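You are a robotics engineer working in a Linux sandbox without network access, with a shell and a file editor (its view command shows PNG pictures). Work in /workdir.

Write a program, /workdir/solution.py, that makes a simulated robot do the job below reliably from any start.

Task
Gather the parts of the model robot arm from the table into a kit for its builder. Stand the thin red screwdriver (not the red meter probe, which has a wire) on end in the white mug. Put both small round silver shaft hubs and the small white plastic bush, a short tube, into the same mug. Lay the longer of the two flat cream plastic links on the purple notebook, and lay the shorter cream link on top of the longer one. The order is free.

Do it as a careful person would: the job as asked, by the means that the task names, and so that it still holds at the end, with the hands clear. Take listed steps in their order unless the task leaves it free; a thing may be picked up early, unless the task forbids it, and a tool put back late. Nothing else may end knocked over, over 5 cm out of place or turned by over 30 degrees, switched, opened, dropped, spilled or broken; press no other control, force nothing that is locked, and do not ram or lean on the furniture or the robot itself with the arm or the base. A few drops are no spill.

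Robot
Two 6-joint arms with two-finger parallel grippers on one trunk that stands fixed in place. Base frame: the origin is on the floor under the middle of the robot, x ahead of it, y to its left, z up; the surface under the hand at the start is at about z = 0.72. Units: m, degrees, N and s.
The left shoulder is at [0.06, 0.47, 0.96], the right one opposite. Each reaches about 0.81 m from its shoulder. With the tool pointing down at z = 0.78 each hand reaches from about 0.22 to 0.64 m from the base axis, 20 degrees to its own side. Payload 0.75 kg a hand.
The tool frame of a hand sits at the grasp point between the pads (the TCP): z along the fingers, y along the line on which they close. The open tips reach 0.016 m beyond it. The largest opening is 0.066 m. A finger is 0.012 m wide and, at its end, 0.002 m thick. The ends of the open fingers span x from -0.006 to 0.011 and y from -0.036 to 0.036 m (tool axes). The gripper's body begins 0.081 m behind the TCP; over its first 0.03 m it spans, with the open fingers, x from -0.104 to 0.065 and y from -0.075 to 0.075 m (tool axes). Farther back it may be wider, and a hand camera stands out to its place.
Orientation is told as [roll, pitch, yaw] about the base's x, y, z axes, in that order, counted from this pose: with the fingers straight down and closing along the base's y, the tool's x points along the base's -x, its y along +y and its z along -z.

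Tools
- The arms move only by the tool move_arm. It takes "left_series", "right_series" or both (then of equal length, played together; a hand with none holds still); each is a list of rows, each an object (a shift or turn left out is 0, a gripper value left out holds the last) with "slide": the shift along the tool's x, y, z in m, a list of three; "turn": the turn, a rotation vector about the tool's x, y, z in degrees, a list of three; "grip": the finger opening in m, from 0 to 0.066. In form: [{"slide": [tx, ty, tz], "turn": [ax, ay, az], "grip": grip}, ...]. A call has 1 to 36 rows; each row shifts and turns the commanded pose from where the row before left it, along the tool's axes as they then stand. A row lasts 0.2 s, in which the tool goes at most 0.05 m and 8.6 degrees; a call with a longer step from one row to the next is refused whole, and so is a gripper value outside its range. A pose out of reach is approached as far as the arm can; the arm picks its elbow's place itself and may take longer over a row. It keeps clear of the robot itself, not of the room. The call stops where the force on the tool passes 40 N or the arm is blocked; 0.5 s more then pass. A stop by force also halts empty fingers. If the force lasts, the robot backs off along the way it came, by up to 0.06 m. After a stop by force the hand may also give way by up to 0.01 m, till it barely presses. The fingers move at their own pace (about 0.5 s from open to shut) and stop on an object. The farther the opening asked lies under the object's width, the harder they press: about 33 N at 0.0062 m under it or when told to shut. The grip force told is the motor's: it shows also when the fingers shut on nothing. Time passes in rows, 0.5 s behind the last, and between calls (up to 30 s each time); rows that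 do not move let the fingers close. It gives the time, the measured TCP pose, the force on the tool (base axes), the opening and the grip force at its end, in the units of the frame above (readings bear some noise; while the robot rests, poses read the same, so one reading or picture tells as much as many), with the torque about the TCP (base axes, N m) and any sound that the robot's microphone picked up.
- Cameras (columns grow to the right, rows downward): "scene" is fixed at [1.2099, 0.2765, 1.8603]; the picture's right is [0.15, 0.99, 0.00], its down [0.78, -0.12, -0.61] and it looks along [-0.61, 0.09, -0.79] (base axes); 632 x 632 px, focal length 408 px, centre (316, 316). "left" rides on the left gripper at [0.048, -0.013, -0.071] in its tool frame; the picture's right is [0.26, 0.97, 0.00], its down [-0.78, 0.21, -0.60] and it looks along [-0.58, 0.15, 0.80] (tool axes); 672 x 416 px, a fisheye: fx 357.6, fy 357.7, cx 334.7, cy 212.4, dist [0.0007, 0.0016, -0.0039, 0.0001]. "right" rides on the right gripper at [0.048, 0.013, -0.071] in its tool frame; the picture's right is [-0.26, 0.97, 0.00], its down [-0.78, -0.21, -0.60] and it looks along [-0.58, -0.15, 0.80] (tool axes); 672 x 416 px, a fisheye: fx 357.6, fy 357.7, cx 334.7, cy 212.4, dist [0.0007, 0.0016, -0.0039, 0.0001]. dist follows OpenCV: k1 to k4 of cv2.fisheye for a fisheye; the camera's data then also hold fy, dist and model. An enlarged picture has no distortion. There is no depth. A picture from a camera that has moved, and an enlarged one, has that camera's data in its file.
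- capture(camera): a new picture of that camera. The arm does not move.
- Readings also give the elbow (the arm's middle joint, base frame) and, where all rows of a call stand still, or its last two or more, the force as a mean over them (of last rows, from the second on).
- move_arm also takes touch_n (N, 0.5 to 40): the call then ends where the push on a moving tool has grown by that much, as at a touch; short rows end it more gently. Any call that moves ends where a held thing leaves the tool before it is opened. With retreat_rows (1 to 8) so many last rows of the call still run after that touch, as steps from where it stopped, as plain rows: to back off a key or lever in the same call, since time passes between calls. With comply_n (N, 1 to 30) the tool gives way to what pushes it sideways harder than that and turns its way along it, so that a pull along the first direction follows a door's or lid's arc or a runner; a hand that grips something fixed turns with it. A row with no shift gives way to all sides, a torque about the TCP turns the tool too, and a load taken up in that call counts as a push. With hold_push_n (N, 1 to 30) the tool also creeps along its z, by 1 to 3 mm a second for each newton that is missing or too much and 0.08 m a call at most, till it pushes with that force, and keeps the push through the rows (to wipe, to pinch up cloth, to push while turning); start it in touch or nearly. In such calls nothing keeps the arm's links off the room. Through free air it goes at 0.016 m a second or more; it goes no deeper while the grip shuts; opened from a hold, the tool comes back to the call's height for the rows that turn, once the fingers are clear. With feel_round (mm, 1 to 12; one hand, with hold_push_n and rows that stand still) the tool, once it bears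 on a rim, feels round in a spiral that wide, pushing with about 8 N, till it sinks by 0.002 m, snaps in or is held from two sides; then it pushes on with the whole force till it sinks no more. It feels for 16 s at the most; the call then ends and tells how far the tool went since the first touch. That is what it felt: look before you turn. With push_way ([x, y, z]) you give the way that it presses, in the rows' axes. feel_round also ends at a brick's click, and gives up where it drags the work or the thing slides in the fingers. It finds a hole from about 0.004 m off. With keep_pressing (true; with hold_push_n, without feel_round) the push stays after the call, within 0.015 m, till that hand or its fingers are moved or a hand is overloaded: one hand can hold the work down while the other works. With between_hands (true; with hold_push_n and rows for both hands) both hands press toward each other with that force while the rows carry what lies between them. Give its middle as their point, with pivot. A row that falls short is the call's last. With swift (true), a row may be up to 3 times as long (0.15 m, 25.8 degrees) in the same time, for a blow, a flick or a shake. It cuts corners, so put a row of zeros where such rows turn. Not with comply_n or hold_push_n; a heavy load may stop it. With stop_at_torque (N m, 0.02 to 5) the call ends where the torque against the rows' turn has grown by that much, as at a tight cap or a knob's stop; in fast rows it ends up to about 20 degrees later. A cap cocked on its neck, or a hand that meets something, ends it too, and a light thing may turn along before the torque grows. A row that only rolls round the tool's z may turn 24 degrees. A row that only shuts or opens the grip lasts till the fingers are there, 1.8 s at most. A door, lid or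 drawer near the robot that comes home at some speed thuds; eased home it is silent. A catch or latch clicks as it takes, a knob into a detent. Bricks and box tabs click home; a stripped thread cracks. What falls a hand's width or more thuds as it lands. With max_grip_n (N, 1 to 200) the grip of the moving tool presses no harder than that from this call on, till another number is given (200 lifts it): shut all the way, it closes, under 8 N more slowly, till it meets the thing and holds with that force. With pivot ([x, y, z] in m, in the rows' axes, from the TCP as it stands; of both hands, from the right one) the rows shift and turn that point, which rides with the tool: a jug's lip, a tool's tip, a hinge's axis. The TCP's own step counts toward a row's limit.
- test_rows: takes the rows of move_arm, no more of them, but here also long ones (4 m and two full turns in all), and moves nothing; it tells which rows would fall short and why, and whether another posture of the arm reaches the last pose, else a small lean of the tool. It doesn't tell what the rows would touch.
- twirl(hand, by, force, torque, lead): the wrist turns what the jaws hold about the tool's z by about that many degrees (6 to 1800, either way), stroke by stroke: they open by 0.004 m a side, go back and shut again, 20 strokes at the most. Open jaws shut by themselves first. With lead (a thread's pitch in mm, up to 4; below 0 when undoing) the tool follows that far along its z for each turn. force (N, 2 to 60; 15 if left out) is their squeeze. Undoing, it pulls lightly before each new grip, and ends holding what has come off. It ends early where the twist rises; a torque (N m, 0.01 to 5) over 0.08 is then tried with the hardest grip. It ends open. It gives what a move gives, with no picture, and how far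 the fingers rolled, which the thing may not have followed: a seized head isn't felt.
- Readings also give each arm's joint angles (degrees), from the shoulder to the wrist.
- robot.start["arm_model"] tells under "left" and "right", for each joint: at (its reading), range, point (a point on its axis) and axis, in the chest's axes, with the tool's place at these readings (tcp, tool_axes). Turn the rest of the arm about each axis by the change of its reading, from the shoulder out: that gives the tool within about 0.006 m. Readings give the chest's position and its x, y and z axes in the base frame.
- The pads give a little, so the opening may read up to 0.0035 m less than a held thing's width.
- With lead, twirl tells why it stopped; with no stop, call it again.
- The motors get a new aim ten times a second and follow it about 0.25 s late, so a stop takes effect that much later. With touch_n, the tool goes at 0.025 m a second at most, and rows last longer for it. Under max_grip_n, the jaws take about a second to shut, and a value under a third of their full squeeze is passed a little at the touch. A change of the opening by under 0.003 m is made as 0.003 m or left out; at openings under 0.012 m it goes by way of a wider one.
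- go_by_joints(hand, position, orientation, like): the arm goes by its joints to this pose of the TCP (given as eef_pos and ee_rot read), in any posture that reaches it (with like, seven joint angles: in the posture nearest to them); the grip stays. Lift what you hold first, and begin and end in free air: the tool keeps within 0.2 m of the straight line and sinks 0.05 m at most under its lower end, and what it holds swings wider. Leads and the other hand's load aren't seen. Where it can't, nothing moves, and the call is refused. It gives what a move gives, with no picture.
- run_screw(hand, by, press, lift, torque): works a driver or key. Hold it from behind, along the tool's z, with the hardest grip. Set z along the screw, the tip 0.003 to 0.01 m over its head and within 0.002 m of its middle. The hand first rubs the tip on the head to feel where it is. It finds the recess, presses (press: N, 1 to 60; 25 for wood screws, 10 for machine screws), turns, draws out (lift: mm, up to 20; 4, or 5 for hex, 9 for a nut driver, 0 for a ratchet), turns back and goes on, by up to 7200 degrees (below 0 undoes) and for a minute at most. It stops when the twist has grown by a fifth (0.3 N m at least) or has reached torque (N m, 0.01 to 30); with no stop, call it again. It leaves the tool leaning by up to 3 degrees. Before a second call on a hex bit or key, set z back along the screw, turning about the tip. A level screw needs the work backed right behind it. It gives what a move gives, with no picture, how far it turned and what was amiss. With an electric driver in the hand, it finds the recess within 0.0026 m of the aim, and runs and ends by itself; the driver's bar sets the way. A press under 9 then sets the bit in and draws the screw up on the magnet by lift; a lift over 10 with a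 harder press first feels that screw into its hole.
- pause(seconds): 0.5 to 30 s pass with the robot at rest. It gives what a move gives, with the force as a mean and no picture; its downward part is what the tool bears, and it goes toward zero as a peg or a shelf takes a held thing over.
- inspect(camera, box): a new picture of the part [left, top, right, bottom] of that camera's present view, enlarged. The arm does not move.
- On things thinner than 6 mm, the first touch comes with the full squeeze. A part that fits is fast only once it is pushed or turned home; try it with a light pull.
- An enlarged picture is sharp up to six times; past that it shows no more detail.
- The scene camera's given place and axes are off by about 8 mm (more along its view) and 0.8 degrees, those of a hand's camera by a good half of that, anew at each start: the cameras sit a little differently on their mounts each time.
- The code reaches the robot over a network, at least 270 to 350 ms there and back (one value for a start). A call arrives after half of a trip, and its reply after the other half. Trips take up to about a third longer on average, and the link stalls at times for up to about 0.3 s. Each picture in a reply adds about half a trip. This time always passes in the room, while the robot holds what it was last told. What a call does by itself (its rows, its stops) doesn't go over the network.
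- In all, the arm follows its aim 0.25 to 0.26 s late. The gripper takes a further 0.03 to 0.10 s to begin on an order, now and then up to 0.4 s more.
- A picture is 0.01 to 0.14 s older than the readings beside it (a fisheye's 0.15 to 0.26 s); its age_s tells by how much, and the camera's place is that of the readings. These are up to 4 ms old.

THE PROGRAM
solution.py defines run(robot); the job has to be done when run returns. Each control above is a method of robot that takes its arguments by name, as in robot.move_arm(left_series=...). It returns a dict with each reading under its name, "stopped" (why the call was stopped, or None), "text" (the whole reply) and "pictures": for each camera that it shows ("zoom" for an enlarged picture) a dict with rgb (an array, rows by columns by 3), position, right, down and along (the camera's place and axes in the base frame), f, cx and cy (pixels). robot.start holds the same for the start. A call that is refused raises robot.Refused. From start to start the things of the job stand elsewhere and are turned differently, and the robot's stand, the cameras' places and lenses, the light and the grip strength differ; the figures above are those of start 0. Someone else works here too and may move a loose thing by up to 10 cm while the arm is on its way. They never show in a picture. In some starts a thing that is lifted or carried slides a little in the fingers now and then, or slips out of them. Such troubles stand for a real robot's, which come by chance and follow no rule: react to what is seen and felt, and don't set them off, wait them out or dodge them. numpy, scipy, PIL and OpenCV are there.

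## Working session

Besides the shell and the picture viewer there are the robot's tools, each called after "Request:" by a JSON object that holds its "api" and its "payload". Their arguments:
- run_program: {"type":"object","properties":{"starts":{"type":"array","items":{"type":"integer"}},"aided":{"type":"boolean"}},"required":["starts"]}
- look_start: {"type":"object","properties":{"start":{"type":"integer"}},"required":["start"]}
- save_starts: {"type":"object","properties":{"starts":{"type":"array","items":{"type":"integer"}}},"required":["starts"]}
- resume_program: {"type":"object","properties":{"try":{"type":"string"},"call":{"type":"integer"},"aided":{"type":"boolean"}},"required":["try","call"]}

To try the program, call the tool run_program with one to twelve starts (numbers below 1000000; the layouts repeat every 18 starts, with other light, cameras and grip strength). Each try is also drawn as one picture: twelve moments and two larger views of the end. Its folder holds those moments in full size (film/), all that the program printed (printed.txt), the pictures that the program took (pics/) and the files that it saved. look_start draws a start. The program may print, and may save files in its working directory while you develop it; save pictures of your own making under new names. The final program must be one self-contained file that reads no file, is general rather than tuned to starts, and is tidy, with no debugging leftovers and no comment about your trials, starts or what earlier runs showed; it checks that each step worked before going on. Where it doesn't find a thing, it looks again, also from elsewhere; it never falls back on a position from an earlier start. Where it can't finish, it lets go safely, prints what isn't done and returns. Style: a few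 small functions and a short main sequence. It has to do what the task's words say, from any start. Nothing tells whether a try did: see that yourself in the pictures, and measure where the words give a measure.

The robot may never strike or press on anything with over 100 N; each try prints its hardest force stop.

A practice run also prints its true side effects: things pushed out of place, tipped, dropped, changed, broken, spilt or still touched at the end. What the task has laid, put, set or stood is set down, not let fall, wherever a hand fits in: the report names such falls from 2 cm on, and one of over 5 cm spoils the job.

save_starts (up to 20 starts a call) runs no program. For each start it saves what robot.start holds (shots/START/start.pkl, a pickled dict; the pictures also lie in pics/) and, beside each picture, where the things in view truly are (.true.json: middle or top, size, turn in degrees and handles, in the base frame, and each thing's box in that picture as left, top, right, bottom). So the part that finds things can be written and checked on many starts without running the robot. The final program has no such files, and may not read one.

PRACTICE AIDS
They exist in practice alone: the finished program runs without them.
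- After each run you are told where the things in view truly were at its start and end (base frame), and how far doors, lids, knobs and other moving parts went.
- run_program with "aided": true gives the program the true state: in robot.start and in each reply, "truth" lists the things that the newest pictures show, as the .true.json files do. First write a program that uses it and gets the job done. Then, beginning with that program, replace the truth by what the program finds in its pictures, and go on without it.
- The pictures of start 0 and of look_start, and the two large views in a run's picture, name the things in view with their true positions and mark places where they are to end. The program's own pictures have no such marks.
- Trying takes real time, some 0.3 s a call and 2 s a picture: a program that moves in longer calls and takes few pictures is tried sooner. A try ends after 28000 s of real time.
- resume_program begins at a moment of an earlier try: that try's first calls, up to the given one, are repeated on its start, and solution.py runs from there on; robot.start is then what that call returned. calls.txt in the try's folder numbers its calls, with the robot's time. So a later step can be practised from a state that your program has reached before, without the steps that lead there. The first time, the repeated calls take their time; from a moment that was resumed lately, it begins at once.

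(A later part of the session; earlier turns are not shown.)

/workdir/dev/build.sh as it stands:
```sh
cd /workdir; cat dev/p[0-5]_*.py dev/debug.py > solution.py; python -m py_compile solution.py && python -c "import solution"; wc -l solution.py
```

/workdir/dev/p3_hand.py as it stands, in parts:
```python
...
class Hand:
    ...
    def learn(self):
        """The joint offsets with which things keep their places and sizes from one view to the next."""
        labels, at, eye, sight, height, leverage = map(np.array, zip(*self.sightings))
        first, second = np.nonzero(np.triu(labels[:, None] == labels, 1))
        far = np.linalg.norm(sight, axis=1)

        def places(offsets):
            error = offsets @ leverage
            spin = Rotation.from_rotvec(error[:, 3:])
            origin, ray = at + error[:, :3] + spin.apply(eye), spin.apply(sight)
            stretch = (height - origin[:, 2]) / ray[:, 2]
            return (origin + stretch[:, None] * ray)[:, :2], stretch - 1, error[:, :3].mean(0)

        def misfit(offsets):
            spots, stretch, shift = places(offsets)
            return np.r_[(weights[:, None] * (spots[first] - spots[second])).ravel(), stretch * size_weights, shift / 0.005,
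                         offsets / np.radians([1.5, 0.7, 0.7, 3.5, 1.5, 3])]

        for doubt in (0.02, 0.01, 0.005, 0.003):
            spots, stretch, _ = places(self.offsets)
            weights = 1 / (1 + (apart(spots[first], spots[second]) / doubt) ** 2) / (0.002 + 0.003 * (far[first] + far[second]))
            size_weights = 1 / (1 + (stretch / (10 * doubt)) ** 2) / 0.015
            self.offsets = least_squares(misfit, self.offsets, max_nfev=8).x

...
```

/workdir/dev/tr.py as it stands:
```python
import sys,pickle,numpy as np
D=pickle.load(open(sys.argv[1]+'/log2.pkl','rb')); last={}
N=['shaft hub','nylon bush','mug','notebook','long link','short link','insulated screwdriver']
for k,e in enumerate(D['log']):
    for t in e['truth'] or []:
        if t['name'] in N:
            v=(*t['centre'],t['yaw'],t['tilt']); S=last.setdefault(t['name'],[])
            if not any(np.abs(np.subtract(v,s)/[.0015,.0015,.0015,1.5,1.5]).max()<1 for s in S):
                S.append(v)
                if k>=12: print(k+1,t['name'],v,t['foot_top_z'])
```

View /workdir/dev/m0.png

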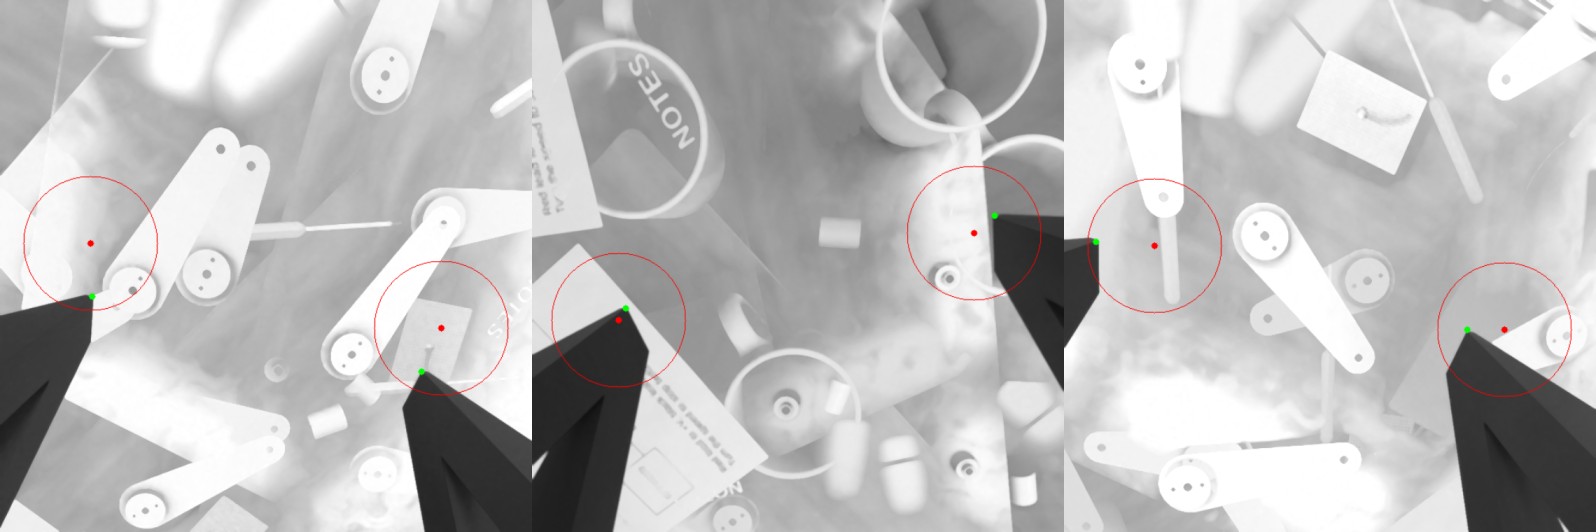

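```bash
cd /workdir && python - <<'E'
import sys; sys.path.insert(0,'dev'); from sub import sub
sub('dev/p3_hand.py',
("""        labels, at, eye, sight, height, leverage = map""","""        if not self.sightings:
            return
        labels, at, eye, sight, height, leverage = map"""))
E
sh dev/build.sh
```

```text
1101 solution.py
```

Request:
{"api": "run_program", "payload": {"starts": [66,67,68,69,70,71,72,73,74,75,76,77], "aided": true}}

```text
start 66: the program ran to its end; ended at 521 s after 240 calls; force stops 0; side effects: none; picture: runs/015_start66/film.png
truly, at the start (base frame, m): insulated screwdriver middle [0.387, 0.293, 0.726], turned 158.0 degrees; mug middle [0.394, -0.337, 0.767], turned 159.0 degrees; motor stand middle [0.747, 0.904, 0.799], turned -98.0 degrees; shaft hub middle [0.261, 0.013, 0.726], turned -95.0 degrees; shaft hub middle [0.301, -0.026, 0.726], turned 87.0 degrees; nylon bush middle [0.324, -0.172, 0.73], turned -170.0 degrees; long link middle [0.314, 0.165, 0.728], turned 3.0 degrees; notebook middle [0.449, -0.06, 0.729], turned -90.0 degrees; short link middle [0.421, 0.083, 0.728], turned 4.0 degrees; circuit board middle [0.52, 0.16, 0.726], turned -85.0 degrees; spray button middle [0.69, -0.18, 0.844], slid to -0.0 (shut 0.0, open 0.006); cross screwdriver middle [0.63, 0.12, 0.735], turned -86.0 degrees; wiring sheet middle [0.55, -0.33, 0.72], its own corners [[0.483, -0.22, 0.72], [0.469, -0.43, 0.721], [0.616, -0.44, 0.721], [0.631, -0.231, 0.72]], 100% lying open; iron cord middle [0.632, -0.059, 0.726]; alcohol sprayer middle [0.69, -0.18, 0.776], turned -90.0 degrees; rechargeable cell middle [0.67, -0.227, 0.727], turned -82.0 degrees
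truly, at the end (base frame, m): insulated screwdriver middle [0.412, -0.369, 0.798], turned -24.0 degrees; mug middle [0.395, -0.337, 0.767], turned 159.0 degrees; motor stand middle [0.747, 0.904, 0.799], turned -98.0 degrees; shaft hub middle [0.414, -0.344, 0.745], turned -90.0 degrees; shaft hub middle [0.413, -0.343, 0.733], turned 88.0 degrees; nylon bush middle [0.413, -0.342, 0.761], turned 180.0 degrees; long link middle [0.461, -0.063, 0.744], turned -45.0 degrees; notebook middle [0.449, -0.06, 0.729], turned -90.0 degrees; short link middle [0.434, -0.038, 0.76], turned -44.0 degrees; wiring sheet middle [0.55, -0.33, 0.72], its own corners [[0.483, -0.22, 0.72], [0.469, -0.43, 0.721], [0.616, -0.44, 0.721], [0.631, -0.231, 0.72]], 100% lying open; red meter lead middle [0.59, 0.535, 0.726]; test probe middle [0.504, 0.69, 0.726], turned -90.0 degrees
truly, parts that move: spray button slides from 0 (shut) to 6 (open) mm: -0 at the start, -0 to -0 on the way, -0 at the end; space bar slides from 0 (shut) to 2 (open) mm: -0 at the start, -0 to -0 on the way, -0 at the end; enter key slides from 0 (shut) to 2 (open) mm: -0 at the start, -0 to -0 on the way, -0 at the end; kitchen scale tare button slides from 0 (shut) to 2 (open) mm: -0 at the start, -0 to -0 on the way, -0 at the end; solder wire slides from 0 (shut) to 45 (open) mm: 0 at the start, 0 to 0 on the way, 0 at the end
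The kit is complete.

start 67: the program ran to its end; ended at 424 s after 193 calls; force stops 0; side effects: none; picture: runs/015_start67/film.png
truly, at the start (base frame, m): insulated screwdriver middle [0.421, 0.388, 0.726], turned 22.0 degrees; mug middle [0.319, -0.325, 0.767], turned 122.0 degrees; motor stand middle [0.747, 0.954, 0.799], turned -98.0 degrees; shaft hub middle [0.252, 0.014, 0.726], turned -18.0 degrees; shaft hub middle [0.252, -0.127, 0.726], turned -94.0 degrees; nylon bush middle [0.328, -0.206, 0.73], turned 53.0 degrees; long link middle [0.295, 0.181, 0.728], turned -167.0 degrees; notebook middle [0.445, -0.006, 0.726], turned -9.0 degrees; short link middle [0.419, 0.202, 0.728], turned -104.0 degrees; circuit board middle [0.52, 0.21, 0.726], turned -85.0 degrees; cross screwdriver middle [0.63, 0.17, 0.735], turned -86.0 degrees
truly, at the end (base frame, m): insulated screwdriver middle [0.331, -0.367, 0.799], turned 26.0 degrees; mug middle [0.32, -0.325, 0.767], turned 122.0 degrees; motor stand middle [0.747, 0.954, 0.799], turned -98.0 degrees; shaft hub middle [0.328, -0.35, 0.744], turned -9.0 degrees; shaft hub middle [0.333, -0.338, 0.733], turned -93.0 degrees; nylon bush middle [0.332, -0.318, 0.744], turned -10.0 degrees; long link middle [0.448, -0.005, 0.741], turned -86.0 degrees; notebook middle [0.445, -0.006, 0.726], turned -9.0 degrees; short link middle [0.444, 0.033, 0.758], turned -86.0 degrees; wiring sheet middle [0.55, -0.28, 0.72], its own corners [[0.483, -0.17, 0.72], [0.469, -0.38, 0.721], [0.616, -0.39, 0.721], [0.631, -0.181, 0.72]], 100% lying open; circuit board middle [0.52, 0.21, 0.726], turned -85.0 degrees; red meter lead middle [0.59, 0.585, 0.726]
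truly, parts that move: spray button slides from 0 (shut) to 6 (open) mm: -0 at the start, -0 to -0 on the way, -0 at the end; enter key slides from 0 (shut) to 2 (open) mm: -0 at the start, -0 to -0 on the way, -0 at the end; space bar slides from 0 (shut) to 2 (open) mm: -0 at the start, -0 to -0 on the way, -0 at the end; heat dial turns from 0 (shut) to 270 (open) degrees: 0 at the start, 0 to 0 on the way, 0 at the end
The kit is complete.

start 68: the program ran to its end; ended at 392 s after 189 calls; force stops 0; side effects: none; picture: runs/015_start68/film.png
truly, at the start (base frame, m): insulated screwdriver middle [0.483, 0.428, 0.726], turned -40.0 degrees; mug middle [0.381, -0.209, 0.767], turned -82.0 degrees; motor stand middle [0.847, 0.954, 0.799], turned -98.0 degrees; shaft hub middle [0.415, 0.031, 0.726], turned -83.0 degrees; shaft hub middle [0.382, -0.089, 0.726], turned -24.0 degrees; nylon bush middle [0.4, -0.02, 0.73], turned 139.0 degrees; long link middle [0.412, 0.242, 0.728], turned 72.0 degrees; notebook middle [0.553, -0.051, 0.729], turned 173.0 degrees; short link middle [0.481, 0.111, 0.728], turned 7.0 degrees
truly, at the end (base frame, m): insulated screwdriver middle [0.357, -0.183, 0.798], turned -140.0 degrees; mug middle [0.382, -0.21, 0.767], turned -85.0 degrees; motor stand middle [0.847, 0.954, 0.799], turned -98.0 degrees; shaft hub middle [0.356, -0.183, 0.736], turned -104.0 degrees; shaft hub middle [0.383, -0.191, 0.733], turned -27.0 degrees; nylon bush middle [0.395, -0.201, 0.744], turned 148.0 degrees; long link middle [0.55, -0.048, 0.743], turned -38.0 degrees; notebook middle [0.552, -0.05, 0.728], turned 173.0 degrees; short link middle [0.521, -0.024, 0.76], turned -38.0 degrees
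truly, parts that move: spray button slides from 0 (shut) to 6 (open) mm: -0 at the start, -0 to -0 on the way, -0 at the end; enter key slides from 0 (shut) to 2 (open) mm: -0 at the start, -0 to -0 on the way, -0 at the end; space bar slides from 0 (shut) to 2 (open) mm: -0 at the start, -0 to -0 on the way, -0 at the end
The kit is complete.

start 69: the program ran to its end; ended at 420 s after 191 calls; force stops 0; side effects: none; picture: runs/015_start69/film.png
truly, at the start (base frame, m): insulated screwdriver middle [0.339, 0.253, 0.726], turned 170.0 degrees; mug middle [0.44, -0.292, 0.767], turned -76.0 degrees; motor stand middle [0.847, 0.954, 0.799], turned -98.0 degrees; shaft hub middle [0.341, -0.077, 0.726], turned 9.0 degrees; shaft hub middle [0.41, -0.045, 0.726], turned 18.0 degrees; nylon bush middle [0.336, -0.164, 0.73], turned 147.0 degrees; long link middle [0.41, 0.169, 0.728], turned -90.0 degrees; notebook middle [0.543, -0.063, 0.729], turned -90.0 degrees; short link middle [0.443, 0.289, 0.728], turned 5.0 degrees; circuit board middle [0.62, 0.21, 0.726], turned -85.0 degrees
truly, at the end (base frame, m): insulated screwdriver middle [0.432, -0.283, 0.787], turned 20.0 degrees; mug middle [0.439, -0.292, 0.767], turned -75.0 degrees; motor stand middle [0.847, 0.954, 0.799], turned -98.0 degrees; shaft hub middle [0.453, -0.294, 0.736], turned 62.0 degrees; shaft hub middle [0.43, -0.279, 0.733], turned 18.0 degrees; nylon bush middle [0.426, -0.293, 0.744], turned 153.0 degrees; long link middle [0.546, -0.065, 0.744], turned -61.0 degrees; notebook middle [0.543, -0.063, 0.729], turned -90.0 degrees; short link middle [0.53, -0.037, 0.76], turned -61.0 degrees
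truly, parts that move: spray button slides from 0 (shut) to 6 (open) mm: -0 at the start, -0 to -0 on the way, -0 at the end; enter key slides from 0 (shut) to 2 (open) mm: -0 at the start, -0 to -0 on the way, -0 at the end
The kit is complete.

start 70: the program ran to its end; ended at 422 s after 193 calls; force stops 0; side effects: none; picture: runs/015_start70/film.png
truly, at the start (base frame, m): insulated screwdriver middle [0.36, 0.368, 0.726], turned 57.0 degrees; mug middle [0.416, -0.38, 0.767], turned 110.0 degrees; motor stand middle [0.797, 0.904, 0.799], turned -98.0 degrees; shaft hub middle [0.357, -0.119, 0.726], turned -148.0 degrees; shaft hub middle [0.41, -0.207, 0.726], turned 146.0 degrees; nylon bush middle [0.328, -0.058, 0.73], turned 46.0 degrees; long link middle [0.34, 0.23, 0.728], turned -15.0 degrees; notebook middle [0.496, 0.009, 0.729], turned -82.0 degrees; short link middle [0.505, 0.287, 0.728], turned 4.0 degrees; circuit board middle [0.57, 0.16, 0.726], turned -85.0 degrees; spray button middle [0.74, -0.18, 0.844], slid to -0.0 (shut 0.0, open 0.006)
truly, at the end (base frame, m): insulated screwdriver middle [0.423, -0.424, 0.799], turned 30.0 degrees; mug middle [0.416, -0.38, 0.767], turned 110.0 degrees; motor stand middle [0.797, 0.904, 0.799], turned -98.0 degrees; shaft hub middle [0.446, -0.407, 0.737], turned -95.0 degrees; shaft hub middle [0.423, -0.397, 0.733], turned 146.0 degrees; nylon bush middle [0.434, -0.385, 0.743], turned 64.0 degrees; long link middle [0.499, 0.007, 0.744], turned 159.0 degrees; notebook middle [0.495, 0.01, 0.729], turned -82.0 degrees; short link middle [0.56, -0.021, 0.762], turned -37.0 degrees; wiring sheet middle [0.6, -0.33, 0.72], its own corners [[0.533, -0.22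, 0.72], [0.519, -0.43, 0.721], [0.666, -0.44, 0.721], [0.681, -0.231, 0.72]], 100% lying open
truly, parts that move: spray button slides from 0 (shut) to 6 (open) mm: -0 at the start, -0 to -0 on the way, -0 at the end; space bar slides from 0 (shut) to 2 (open) mm: -0 at the start, -0 to -0 on the way, -0 at the end; enter key slides from 0 (shut) to 2 (open) mm: -0 at the start, -0 to -0 on the way, -0 at the end
The kit is complete.

start 71: the program ran to its end; ended at 436 s after 194 calls; force stops 0; side effects: none; picture: runs/015_start71/film.png
truly, at the start (base frame, m): insulated screwdriver middle [0.343, 0.307, 0.726], turned -96.0 degrees; mug middle [0.455, -0.288, 0.767], turned 60.0 degrees; motor stand middle [0.797, 0.904, 0.799], turned -98.0 degrees; shaft hub middle [0.417, 0.075, 0.726], turned -84.0 degrees; shaft hub middle [0.391, -0.166, 0.726], turned -93.0 degrees; nylon bush middle [0.293, -0.208, 0.73], turned 60.0 degrees; long link middle [0.336, 0.128, 0.728], turned 74.0 degrees; notebook middle [0.494, -0.091, 0.729], turned 3.0 degrees; short link middle [0.463, 0.222, 0.728], turned 85.0 degrees
truly, at the end (base frame, m): insulated screwdriver middle [0.446, -0.33, 0.798], turned 36.0 degrees; mug middle [0.453, -0.29, 0.767], turned 58.0 degrees; motor stand middle [0.797, 0.904, 0.799], turned -98.0 degrees; shaft hub middle [0.44, -0.331, 0.736], turned 19.0 degrees; shaft hub middle [0.443, -0.304, 0.733], turned -91.0 degrees; nylon bush middle [0.457, -0.287, 0.74], turned -119.0 degrees; long link middle [0.497, -0.089, 0.744], turned 18.0 degrees; notebook middle [0.494, -0.091, 0.728], turned 3.0 degrees; short link middle [0.45, -0.094, 0.759], turned 107.0 degrees; wiring sheet middle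 [0.6, -0.33, 0.72], its own corners [[0.533, -0.22, 0.72], [0.519, -0.43, 0.721], [0.666, -0.44, 0.721], [0.681, -0.231, 0.72]], 100% lying open
truly, parts that move: spray button slides from 0 (shut) to 6 (open) mm: -0 at the start, -0 to -0 on the way, -0 at the end; space bar slides from 0 (shut) to 2 (open) mm: -0 at the start, -0 to -0 on the way, -0 at the end; enter key slides from 0 (shut) to 2 (open) mm: -0 at the start, -0 to -0 on the way, -0 at the end; sprung minus contact slides from 0 (shut) to 4 (open) mm: -0 at the start, -0 to -0 on the way, -0 at the end
The kit is complete.

start 72: the program ran to its end; ended at 488 s after 208 calls; force stops 0; side effects: none; picture: runs/015_start72/film.png
truly, at the start (base frame, m): insulated screwdriver middle [0.379, 0.519, 0.726], turned -104.0 degrees; mug middle [0.426, -0.323, 0.767], turned 168.0 degrees; motor stand middle [0.797, 0.954, 0.799], turned -98.0 degrees; shaft hub middle [0.328, -0.004, 0.726], turned -18.0 degrees; shaft hub middle [0.281, 0.031, 0.726], turned -165.0 degrees; nylon bush middle [0.345, -0.179, 0.73], turned 94.0 degrees; long link middle [0.371, 0.213, 0.728], turned -82.0 degrees; notebook middle [0.499, -0.025, 0.728], turned 173.0 degrees; short link middle [0.461, 0.293, 0.728], turned 90.0 degrees
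truly, at the end (base frame, m): insulated screwdriver middle [0.446, -0.361, 0.798], turned 30.0 degrees; mug middle [0.427, -0.327, 0.767], turned 155.0 degrees; motor stand middle [0.797, 0.954, 0.799], turned -98.0 degrees; shaft hub middle [0.454, -0.312, 0.735], turned -33.0 degrees; shaft hub middle [0.442, -0.336, 0.733], turned -176.0 degrees; nylon bush middle [0.43, -0.32, 0.738], turned 32.0 degrees; long link middle [0.496, -0.026, 0.743], turned -68.0 degrees; notebook middle [0.5, -0.024, 0.728], turned 173.0 degrees; short link middle [0.483, 0.008, 0.76], turned -68.0 degrees; wiring sheet middle [0.6, -0.28, 0.72], its own corners [[0.534, -0.17, 0.72], [0.519, -0.38, 0.721], [0.666, -0.39, 0.721], [0.681, -0.18, 0.72]], 100% lying open; circuit board middle [0.57, 0.21, 0.726], turned -85.0 degrees
truly, parts that move: spray button slides from 0 (shut) to 6 (open) mm: -0 at the start, -0 to -0 on the way, -0 at the end; enter key slides from 0 (shut) to 2 (open) mm: -0 at the start, -0 to -0 on the way, -0 at the end; space bar slides from 0 (shut) to 2 (open) mm: -0 at the start, -0 to -0 on the way, -0 at the end; kitchen scale tare button slides from 0 (shut) to 2 (open) mm: -0 at the start, -0 to -0 on the way, -0 at the end; printed wheel turns from 0 (shut) to 360 (open) degrees: 0 at the start, 0 to 0 on the way, 0 at the end
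The kit is complete.

start 73: the program ran to its end; ended at 475 s after 221 calls; force stops 0; side effects: none; picture: runs/015_start73/film.png
truly, at the start (base frame, m): insulated screwdriver middle [0.384, 0.364, 0.726], turned 43.0 degrees; mug middle [0.43, -0.388, 0.767], turned 175.0 degrees; motor stand middle [0.797, 0.854, 0.799], turned -98.0 degrees; shaft hub middle [0.311, -0.153, 0.726], turned -138.0 degrees; shaft hub middle [0.404, -0.24, 0.726], turned -127.0 degrees; nylon bush middle [0.32, -0.308, 0.73], turned -130.0 degrees; long link middle [0.328, 0.056, 0.728], turned -53.0 degrees; notebook middle [0.516, -0.077, 0.729], turned 89.0 degrees; short link middle [0.497, 0.22, 0.728], turned -145.0 degrees; circuit board middle [0.57, 0.11, 0.726], turned -85.0 degrees
truly, at the end (base frame, m): insulated screwdriver middle [0.464, -0.41, 0.798], turned 77.0 degrees; mug middle [0.43, -0.388, 0.767], turned 175.0 degrees; motor stand middle [0.797, 0.854, 0.799], turned -98.0 degrees; shaft hub middle [0.447, -0.389, 0.733], turned -135.0 degrees; shaft hub middle [0.469, -0.377, 0.735], turned -5.0 degrees; nylon bush middle [0.443, -0.37, 0.738], turned -172.0 degrees; long link middle [0.514, -0.072, 0.744], turned -165.0 degrees; notebook middle [0.515, -0.078, 0.729], turned 89.0 degrees; short link middle [0.546, -0.063, 0.761], turned -166.0 degrees; wiring sheet middle [0.6, -0.38, 0.72], its own corners [[0.534, -0.27, 0.72], [0.519, -0.48, 0.721], [0.666, -0.49, 0.721], [0.681, -0.28, 0.72]], 100% lying open; test probe middle [0.554, 0.64, 0.726], turned -90.0 degrees
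truly, parts that move: spray button slides from 0 (shut) to 6 (open) mm: -0 at the start, -0 to -0 on the way, -0 at the end; space bar slides from 0 (shut) to 2 (open) mm: -0 at the start, -0 to -0 on the way, -0 at the end; enter key slides from 0 (shut) to 2 (open) mm: -0 at the start, -0 to -0 on the way, -0 at the end; sprung minus contact slides from 0 (shut) to 4 (open) mm: -0 at the start, -0 to -0 on the way, -0 at the end
The kit is complete.

start 74: the program ran to its end; ended at 626 s after 264 calls; force stops 0; side effects: none; picture: runs/015_start74/film.png
truly, at the start (base frame, m): insulated screwdriver middle [0.398, 0.385, 0.726], turned 162.0 degrees; mug middle [0.357, -0.332, 0.767], turned -100.0 degrees; motor stand middle [0.847, 0.854, 0.799], turned -98.0 degrees; shaft hub middle [0.355, -0.188, 0.726], turned 161.0 degrees; shaft hub middle [0.356, -0.034, 0.726], turned 33.0 degrees; nylon bush middle [0.448, -0.12, 0.73], turned 60.0 degrees; long link middle [0.375, 0.163, 0.728], turned 40.0 degrees; notebook middle [0.561, -0.104, 0.729], turned 5.0 degrees; short link middle [0.509, 0.135, 0.728], turned -62.0 degrees
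truly, at the end (base frame, m): insulated screwdriver middle [0.359, -0.339, 0.798], turned 33.0 degrees; mug middle [0.356, -0.331, 0.767], turned -99.0 degrees; motor stand middle [0.847, 0.854, 0.799], turned -98.0 degrees; shaft hub middle [0.359, -0.31, 0.733], turned 161.0 degrees; shaft hub middle [0.366, -0.335, 0.737], turned 40.0 degrees; nylon bush middle [0.345, -0.331, 0.74], turned -82.0 degrees; long link middle [0.564, -0.102, 0.744], turned 81.0 degrees; notebook middle [0.56, -0.104, 0.729], turned 4.0 degrees; short link middle [0.556, -0.138, 0.761], turned 65.0 degrees
truly, parts that move: spray button slides from 0 (shut) to 6 (open) mm: -0 at the start, -0 to -0 on the way, -0 at the end; enter key slides from 0 (shut) to 2 (open) mm: -0 at the start, -0 to -0 on the way, -0 at the end; printed wheel turns from 0 (shut) to 360 (open) degrees: 0 at the start, 0 to 0 on the way, 0 at the end; space bar slides from 0 (shut) to 2 (open) mm: -0 at the start, -0 to -0 on the way, -0 at the end
The kit is complete.

start 75: the program ran to its end; ended at 461 s after 213 calls; force stops 0; side effects: none; picture: runs/015_start75/film.png
truly, at the start (base frame, m): insulated screwdriver middle [0.277, 0.399, 0.726], turned 0.0 degrees; mug middle [0.395, -0.336, 0.767], turned 89.0 degrees; motor stand middle [0.797, 0.854, 0.799], turned -98.0 degrees; shaft hub middle [0.299, -0.009, 0.726], turned 151.0 degrees; shaft hub middle [0.292, -0.208, 0.726], turned -123.0 degrees; nylon bush middle [0.292, -0.332, 0.73], turned 89.0 degrees; long link middle [0.383, 0.206, 0.728], turned -21.0 degrees; notebook middle [0.502, -0.134, 0.729], turned 178.0 degrees; short link middle [0.52, 0.029, 0.728], turned 9.0 degrees
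truly, at the end (base frame, m): insulated screwdriver middle [0.369, -0.348, 0.798], turned -71.0 degrees; mug middle [0.395, -0.336, 0.767], turned 89.0 degrees; motor stand middle [0.797, 0.854, 0.799], turned -98.0 degrees; shaft hub middle [0.42, -0.354, 0.736], turned 55.0 degrees; shaft hub middle [0.394, -0.355, 0.733], turned -123.0 degrees; nylon bush middle [0.394, -0.331, 0.74], turned -75.0 degrees; long link middle [0.504, -0.129, 0.744], turned -92.0 degrees; notebook middle [0.502, -0.133, 0.729], turned 178.0 degrees; short link middle [0.516, -0.087, 0.761], turned -17.0 degrees; wiring sheet middle [0.6, -0.38, 0.72], its own corners [[0.534, -0.27, 0.72], [0.519, -0.48, 0.721], [0.666, -0.49, 0.721], [0.681, -0.28, 0.72]], 100% lying open; test probe middle [0.554, 0.64, 0.726], turned -90.0 degrees
truly, parts that move: spray button slides from 0 (shut) to 6 (open) mm: -0 at the start, -0 to -0 on the way, -0 at the end; space bar slides from 0 (shut) to 2 (open) mm: -0 at the start, -0 to -0 on the way, -0 at the end; enter key slides from 0 (shut) to 2 (open) mm: -0 at the start, -0 to -0 on the way, -0 at the end
The kit is complete.

start 76: the program ran to its end; ended at 405 s after 189 calls; force stops 0; side effects: none; picture: runs/015_start76/film.png
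truly, at the start (base frame, m): insulated screwdriver middle [0.435, 0.435, 0.726], turned 164.0 degrees; mug middle [0.384, -0.3, 0.767], turned -60.0 degrees; motor stand middle [0.797, 0.904, 0.799], turned -98.0 degrees; shaft hub middle [0.295, -0.139, 0.726], turned -36.0 degrees; shaft hub middle [0.365, -0.007, 0.726], turned -113.0 degrees; nylon bush middle [0.289, -0.046, 0.73], turned 22.0 degrees; long link middle [0.398, 0.162, 0.728], turned -86.0 degrees; notebook middle [0.493, -0.097, 0.729], turned -171.0 degrees; short link middle [0.488, 0.175, 0.728], turned -114.0 degrees; circuit board middle [0.57, 0.16, 0.726], turned -85.0 degrees; spray button middle [0.74, -0.18, 0.844], slid to -0.0 (shut 0.0, open 0.006); iron cord middle [0.682, -0.058, 0.726]
truly, at the end (base frame, m): insulated screwdriver middle [0.378, -0.312, 0.799], turned 29.0 degrees; mug middle [0.384, -0.3, 0.767], turned -60.0 degrees; motor stand middle [0.797, 0.904, 0.799], turned -98.0 degrees; shaft hub middle [0.379, -0.275, 0.733], turned -43.0 degrees; shaft hub middle [0.356, -0.283, 0.735], turned -77.0 degrees; nylon bush middle [0.379, -0.294, 0.74], turned -1.0 degrees; long link middle [0.491, -0.097, 0.743], turned -66.0 degrees; notebook middle [0.492, -0.096, 0.728], turned -171.0 degrees; short link middle [0.476, -0.064, 0.76], turned -66.0 degrees; wiring sheet middle [0.6, -0.33, 0.72], its own corners [[0.534, -0.22, 0.72], [0.519, -0.43, 0.721], [0.666, -0.44, 0.721], [0.681, -0.23, 0.72]], 100% lying open
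truly, parts that move: spray button slides from 0 (shut) to 6 (open) mm: -0 at the start, -0 to -0 on the way, -0 at the end; space bar slides from 0 (shut) to 2 (open) mm: -0 at the start, -0 to -0 on the way, -0 at the end; enter key slides from 0 (shut) to 2 (open) mm: -0 at the start, -0 to -0 on the way, -0 at the end; heat dial turns from 0 (shut) to 270 (open) degrees: 0 at the start, 0 to 0 on the way, 0 at the end; printed wheel turns from 0 (shut) to 360 (open) degrees: 0 at the start, 0 to 0 on the way, 0 at the end
The kit is complete.

start 77: the program ran to its end; ended at 483 s after 231 calls; force stops 0; side effects: none; picture: runs/015_start77/film.png
truly, at the start (base frame, m): insulated screwdriver middle [0.467, 0.317, 0.726], turned 18.0 degrees; mug middle [0.432, -0.341, 0.767], turned 96.0 degrees; motor stand middle [0.797, 0.854, 0.799], turned -98.0 degrees; shaft hub middle [0.3, 0.047, 0.726], turned 6.0 degrees; shaft hub middle [0.424, -0.208, 0.726], turned 84.0 degrees; nylon bush middle [0.312, -0.269, 0.73], turned 163.0 degrees; long link middle [0.34, 0.209, 0.728], turned -168.0 degrees; notebook middle [0.468, -0.088, 0.726], turned -97.0 degrees; short link middle [0.388, 0.078, 0.728], turned -26.0 degrees; circuit board middle [0.57, 0.11, 0.726], turned -85.0 degrees; iron cord middle [0.682, -0.109, 0.726]; spray button middle [0.74, -0.23, 0.844], slid to -0.0 (shut 0.0, open 0.006)
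truly, at the end (base frame, m): insulated screwdriver middle [0.427, -0.336, 0.799], turned -165.0 degrees; mug middle [0.434, -0.344, 0.767], turned 91.0 degrees; motor stand middle [0.797, 0.854, 0.799], turned -98.0 degrees; shaft hub middle [0.422, -0.383, 0.735], turned -57.0 degrees; shaft hub middle [0.438, -0.36, 0.733], turned 79.0 degrees; nylon bush middle [0.419, -0.362, 0.741], turned 132.0 degrees; long link middle [0.467, -0.092, 0.741], turned -38.0 degrees; notebook middle [0.468, -0.088, 0.726], turned -97.0 degrees; short link middle [0.437, -0.071, 0.758], turned -51.0 degrees; wiring sheet middle [0.6, -0.38, 0.72], its own corners [[0.534, -0.27, 0.72], [0.519, -0.48, 0.721], [0.666, -0.49, 0.721], [0.681, -0.28, 0.72]], 100% lying open; test probe middle [0.554, 0.64, 0.726], turned -90.0 degrees
truly, parts that move: spray button slides from 0 (shut) to 6 (open) mm: -0 at the start, -0 to -0 on the way, -0 at the end; space bar slides from 0 (shut) to 2 (open) mm: -0 at the start, -0 to -0 on the way, -0 at the end; enter key slides from 0 (shut) to 2 (open) mm: -0 at the start, -0 to -0 on the way, -0 at the end; sprung minus contact slides from 0 (shut) to 4 (open) mm: -0 at the start, -0 to -0 on the way, -0 at the end; solder wire slides from 0 (shut) to 45 (open) mm: 0 at the start, 0 to 0 on the way, 0 at the end
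The kit is complete.
```

```bash
cd /workdir; python dev/res.py runs/015* ; sh dev/an.sh runs/015* | cut -c1-220; cat dev/res.py; cat dev/an.sh
```

```text
015_start66 hub 1/z25,1/z13|bush 2/z41|sd 25/z78/t79|L 12/z24/t1|S 37/z40/t1/dy1
015_start67 hub 9/z24,4/z13|bush 23/z24|sd 26/z79/t82|L 3/z21/t0|S 38/z38/t0/dy0
015_start68 hub 26/z16,3/z13|bush 18/z24|sd 25/z78/t78|L 3/z23/t1|S 38/z40/t1/dy0
015_start69 hub 28/z16,7/z13|bush 21/z24|sd 10/z67/t60|L 4/z24/t1|S 32/z40/t1/dy0
015_start70 hub 25/z17,1/z13|bush 17/z23|sd 26/z79/t81|L 5/z24/t1|S 67/z42/t1/dy164
015_start71 hub 25/z16,2/z13|bush 24/z20|sd 24/z78/t79|L 4/z24/t1|S 47/z39/t1/dy89
015_start72 hub 25/z15,2/z13|bush 21/z18|sd 26/z78/t80|L 4/z23/t1|S 36/z40/t1/dy0
015_start73 hub 2/z13,24/z15|bush 21/z18|sd 25/z78/t79|L 6/z24/t1|S 33/z41/t1/dy-1
015_start74 hub 2/z13,24/z17|bush 23/z20|sd 27/z78/t80|L 4/z24/t2|S 37/z41/t2/dy-16
015_start75 hub 25/z16,1/z13|bush 24/z20|sd 27/z78/t80|L 4/z24/t1|S 44/z41/t1/dy75
015_start76 hub 10/z13,19/z15|bush 11/z20|sd 29/z79/t84|L 1/z23/t1|S 36/z40/t1/dy0
015_start77 hub 23/z15,5/z13|bush 15/z21|sd 28/z79/t86|L 4/z21/t0|S 37/z38/t0/dy-13
== runs/015_start66 The kit is complete. searches 1
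[30] DOUBT long link
[36] STOP left stopped in row 6 (left hand): the held thing left the tool; the comman [   60.2    41.     -1.4    51.4    18.  -1036. ] [46.3, 35.7, 0
[36] SLIPPED long link [0.36  0.126 0.801]
[39] STOP left stopped in row 1 (left hand): the held thing left the tool; the comman [ -92.2  175.7  -48.1   11.9    2.7 1098.4] [64.3, 35.2, 0.0, 10
[39] SLIPPED long link [0.339 0.126 0.772]
[43] DOUBT notebook
[62] red 222
== runs/015_start67 The kit is complete. searches 0
[47] red 199
== runs/015_start68 The kit is complete. searches 0
[45] place screwdriver yaw 165 pitch -43 miss [0.5 1.5 4.4] 0.0116
[47] red 206
== runs/015_start69 The kit is complete. searches 2
[47] red 397
== runs/015_start70 The kit is complete. searches 0
[48] red 222
== runs/015_start71 The kit is complete. searches 0
[47] red 244
== runs/015_start72 The kit is complete. searches 0
[30] DOUBT long link
[52] red 214
== runs/015_start73 The kit is complete. searches 0
[48] place screwdriver yaw -90 pitch -43 miss [ 0.8 14.5 82.1] 0.0115
[52] red 226
== runs/015_start74 The kit is complete. searches 4
[33] DOUBT long link
[62] red 224
== runs/015_start75 The kit is complete. searches 0
[50] red 177
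== runs/015_start76 The kit is complete. searches 0
[47] red 186
== runs/015_start77 The kit is complete. searches 1
[30] DOUBT long link
[52] place screwdriver yaw -105 pitch -44 miss [ 4.2 14.5 83. ] 0.0101
[54] place screwdriver yaw 150 pitch -41 miss [ 7.4 -2.7 43. ] 0.0101
[58] red 216
# judge the end state from the last aided truth (scene capture at the end) 
import sys,pickle,numpy as np
for d in sys.argv[1:]:
    D=pickle.load(open(d+'/log2.pkl','rb')); T=D.get('end')
    if not T: print(d,'no end truth'); continue
    g=lambda n:[t for t in T if t['name']==n]
    mug=g('mug')[0]; a=np.radians(mug['yaw']); c=np.array(mug['centre'][:2])-.019*np.array([np.cos(a),np.sin(a)])
    out=[]
    for n in ('shaft hub','nylon bush'):
        out.append(n[6:]+' '+','.join('%.0f/z%.0f'%(np.linalg.norm(t['centre'][:2]-c)*1e3,(t['centre'][2]-.72)*1e3) for t in g(n)))
    for t in g('insulated screwdriver'): out.append('sd %.0f/z%.0f/t%.0f'%(np.linalg.norm(t['centre'][:2]-c)*1e3,(t['centre'][2]-.72)*1e3,t['tilt']))
    nb=g('notebook')[0]
    for L in g('long link'):
        out.append('L %.0f/z%.0f/t%.0f'%(np.linalg.norm(np.subtract(L['centre'],nb['centre'])[:2])*1e3,(L['centre'][2]-.72)*1e3,L['tilt']))
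        for S in g('short link'): out.append('S %.0f/z%.0f/t%.0f/dy%.0f'%(np.linalg.norm(np.subtract(L['centre'],S['centre'])[:2])*1e3,(S['centre'][2]-.72)*1e3,S['tilt'],(S['yaw']-L['yaw']+180)%360-180))
    print(d[5:],'|'.join(out))
for d in "$@"; do echo "== $d $(tail -1 $d/printed.txt | cut -c1-60) searches $(grep -c '] search' $d/dbg.txt)"; grep "DOUBT\|MISSED\|SLIPPED\|STOP\|Error\|place screw\|balance.* -\?[0-9]\.[0-9 ]*\]$\|\] red" $d/dbg.txt | cut -c1-150 | grep -v "place screw.*miss \[[^]]* -\?[0-3]\.[0-9 ]*\]" ; done
```

View /workdir/runs/015_start70/film.png

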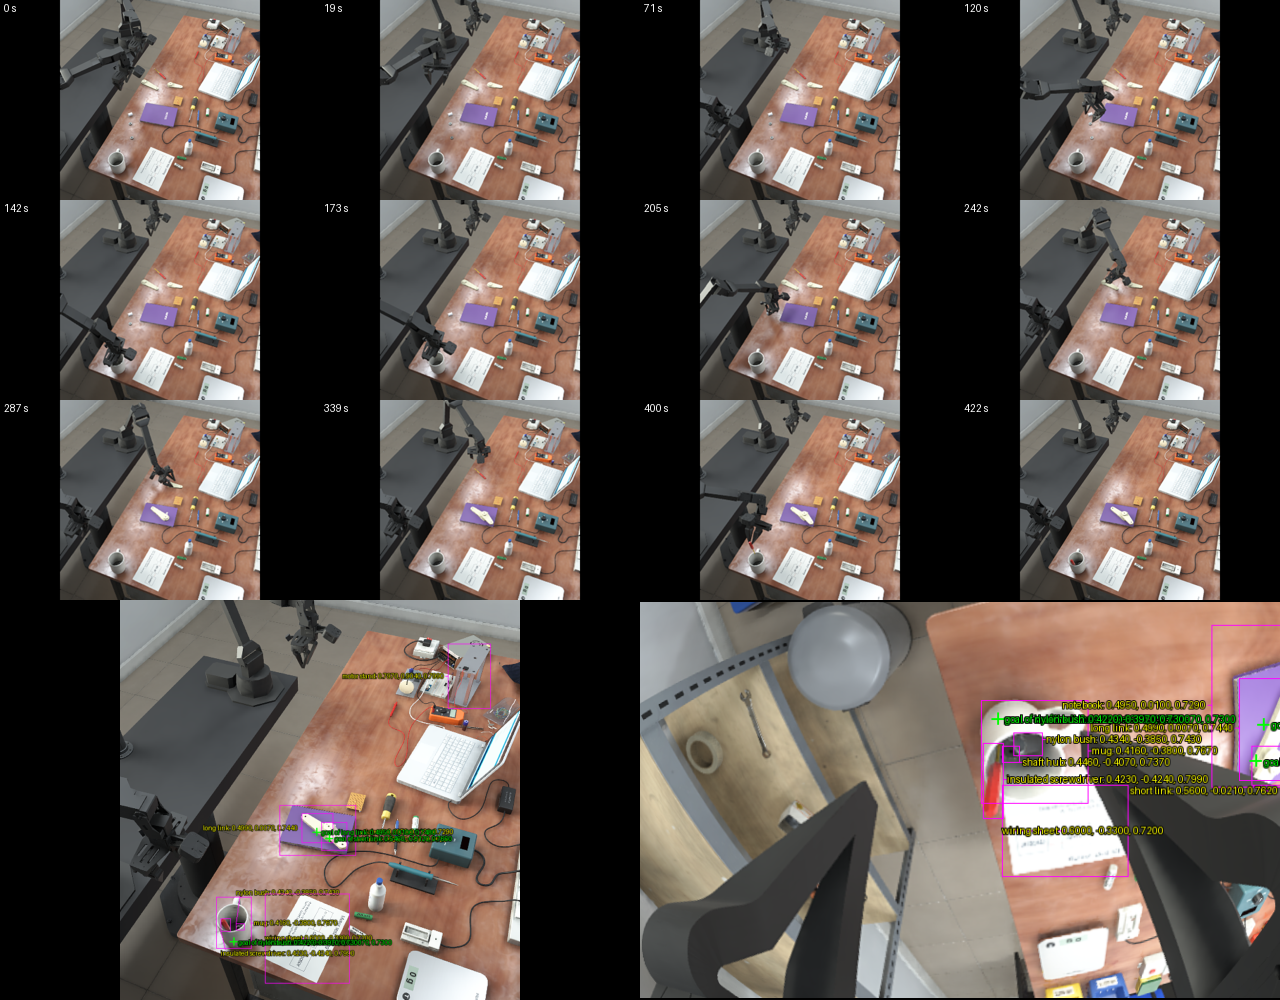

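```bash
cd /workdir && tail -32 runs/015_start77/dbg.txt | cut -c1-170; python dev/tr.py runs/015_start77 | grep mug;  python dev/tr.py runs/015_start72 | grep mug; grep -n "plan short\|place short\|place long" runs/015_start7[015]/dbg.txt | cut -c1-170
```

```text
[49] confirm screwdriver e1.00 s1.00 [1. 0.] [ -0.7 -10.2  -4.5]
[49] plan screwdriver [0.438 0.08  0.72 ] 30 [3.3] right None
[50] confirm screwdriver e1.00 s0.88 [1. 0.] [-0.9 -0.5 -3. ]
[50]   stage 0.035 [-0.3  0.3  0.4 -2.1  5.7 -4.8] [-5.5, -10.0, 7.6]
[50]   stage 0.015 [-0.5  0.7 -0.2 -0.9 -4.4  2.5] [-6.5, -11.2, 8.1]
[50] pick screwdriver yaw -150 pitch 40 miss [-0.5 -0.4  0.2] [-6.4, -11.6, 8.4]
[51] held screwdriver e0.94 [ 4.4  0.  -4. ] [ 0.  -0.2 -0.6]
[51] confirm mug e0.00 s0.00 [1. 0.] [0. 0. 0.]
[52] held screwdriver e0.85 [-6.6  0.3 -1.2] [ 0.  -0.3  0.1]
[52] confirm mug e0.00 s0.00 [1. 0.] [0. 0. 0.]
[52]   stage 0.115 [ 0.5 -0.4 -1.2  0.8  4.1 -0.1] [14.8, 9.6, 0.7]
[52]   stage 0.095 [ -0.    1.2   3.7   3.1 -13.8  -1.2] [10.9, 8.1, 1.1]
[52] place screwdriver yaw -105 pitch -44 miss [ 4.2 14.5 83. ] 0.0101
[53] confirm mug e0.95 s0.58 [1. 0.] [-3.  -1.8  1.7]
[54] held screwdriver e0.89 [-1.6 -0.4  2.5] [0.1 3.2 0.6]
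[54] confirm mug e0.00 s0.00 [1. 0.] [0. 0. 0.]
[54]   stage 0.095 [ -0.5  -0.5 -10.7   0.2  31.9   0.6] [16.4, 0.6, 0.5]
[54]   stage 0.075 [-0.2  0.4 -1.7  0.   2.   2.4] [17.3, 0.8, -1.2]
[54]   stage 0.055 [ -0.3   1.4   3.8  -3.3 -10.   -1.1] [13.3, 1.3, 0.4]
[54] place screwdriver yaw 150 pitch -41 miss [ 7.4 -2.7 43. ] 0.0101
[55] confirm mug e0.88 s0.57 [1. 0.] [ 0.2 -0.6  0.9]
[56] held screwdriver e0.89 [ 6.6 -0.2  1.1] [ 0.2 -7.6 -1.3]
[56] confirm mug e0.00 s0.00 [1. 0.] [0. 0. 0.]
[56]   stage 0.095 [ 0.3 -0.3  0.4  0.6 -2.3  2.4] [2.0, -1.4, 6.0]
[56]   stage 0.075 [ 0.1  1.1 -0.5 -4.5  4.3  1.4] [2.1, -2.0, 5.0]
[56]   stage 0.055 [ 1.2  0.8  0.   4.8 -0.7 -0.8] [2.6, -1.8, 4.5]
[56]   stage 0.035 [-1.1 -0.1 -0.9  5.2  0.3 -0.9] [1.6, -1.9, 5.0]
[56]   stage 0.015 [ 0.5  0.5  0.7 -2.3 -3.4  1.6] [2.1, -1.8, 5.6]
[56] place screwdriver yaw 105 pitch -48 miss [0.8 0.6 2.6] 0.0101
[57] held screwdriver e0.82 [ 1.7 -0.5  2.9] [ 0.3 -7.9 -1.4]
[57] confirm mug e0.86 s0.37 [1. 0.] [-1.3  1.2  1.2]
[58] red 216
28 mug (0.434, -0.344, 0.767, 91.0, 0) [0.72, 0.815]
18 mug (0.427, -0.326, 0.767, 157.0, 0) [0.72, 0.815]
28 mug (0.427, -0.327, 0.767, 155.0, 0) [0.72, 0.815]
runs/015_start70/dbg.txt:52:[31] place long link yaw 158 pitch 31 miss [0.7 0.3 1. ] 0.0384
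runs/015_start70/dbg.txt:55:[33] plan short link [0.51  0.292 0.72 ] 4 [inf, 5.2] left None
runs/015_start70/dbg.txt:58:[35] plan short link [0.512 0.291 0.72 ] 4 [5.3] left None
runs/015_start70/dbg.txt:67:[38] place short link yaw 143 pitch 40 miss [ 2.3 -3.4  6.9] 0.0378
runs/015_start71/dbg.txt:53:[31] place long link yaw -162 pitch 30 miss [-0.6  0.2  0.5] 0.0369
runs/015_start71/dbg.txt:56:[33] plan short link [0.453 0.22  0.72 ] 85 [inf, 4.8] left None
runs/015_start71/dbg.txt:59:[35] plan short link [0.455 0.221 0.72 ] 85 [4.1] left None
runs/015_start71/dbg.txt:66:[37] place short link yaw 110 pitch 39 miss [ 1.2 -0.4  1.1] 0.0369
runs/015_start75/dbg.txt:51:[30] place long link yaw 90 pitch 10 miss [ 0.4 -1.   1. ] 0.0371
runs/015_start75/dbg.txt:63:[34] place long link yaw -92 pitch 9 miss [1.7 1.5 2.8] 0.0374
runs/015_start75/dbg.txt:66:[36] plan short link [0.518 0.027 0.72 ] 11 [7.1, 9.6, 11.6, 9.6] right None
runs/015_start75/dbg.txt:69:[38] plan short link [0.524 0.029 0.72 ] 9 [7.6, 12.3] right None
runs/015_start75/dbg.txt:76:[40] place short link yaw 162 pitch 39 miss [ 0.2  1.3 -0.8] 0.0418
```

```bash
cd /workdir && ls runs/015_start70/film runs/015_start70/pics | head -30; python -c "
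import cv2
im=cv2.imread('runs/015_start70/film.png'); print(im.shape)
cv2.imwrite('dev/m0.png',cv2.resize(im[780:880,260:520],None,fx=6,fy=6,interpolation=cv2.INTER_CUBIC))"; grep -rl goal start0 shots 2>/dev/null | head -3
```

```text
runs/015_start70/film:
00_0s.png
01_19s.png
02_71s.png
03_120s.png
04_142s.png
05_173s.png
06_205s.png
07_242s.png
08_287s.png
09_339s.png
10_400s.png
11_422s.png

runs/015_start70/pics:
000_left.json
000_left.png
000_right.json
000_right.png
000_scene.json
000_scene.png
004_zoom.json
004_zoom.png
006_zoom.json
006_zoom.png
009_zoom.json
009_zoom.png
011_zoom.json
011_zoom.png
014_zoom.json
(1000, 1280, 3)
```

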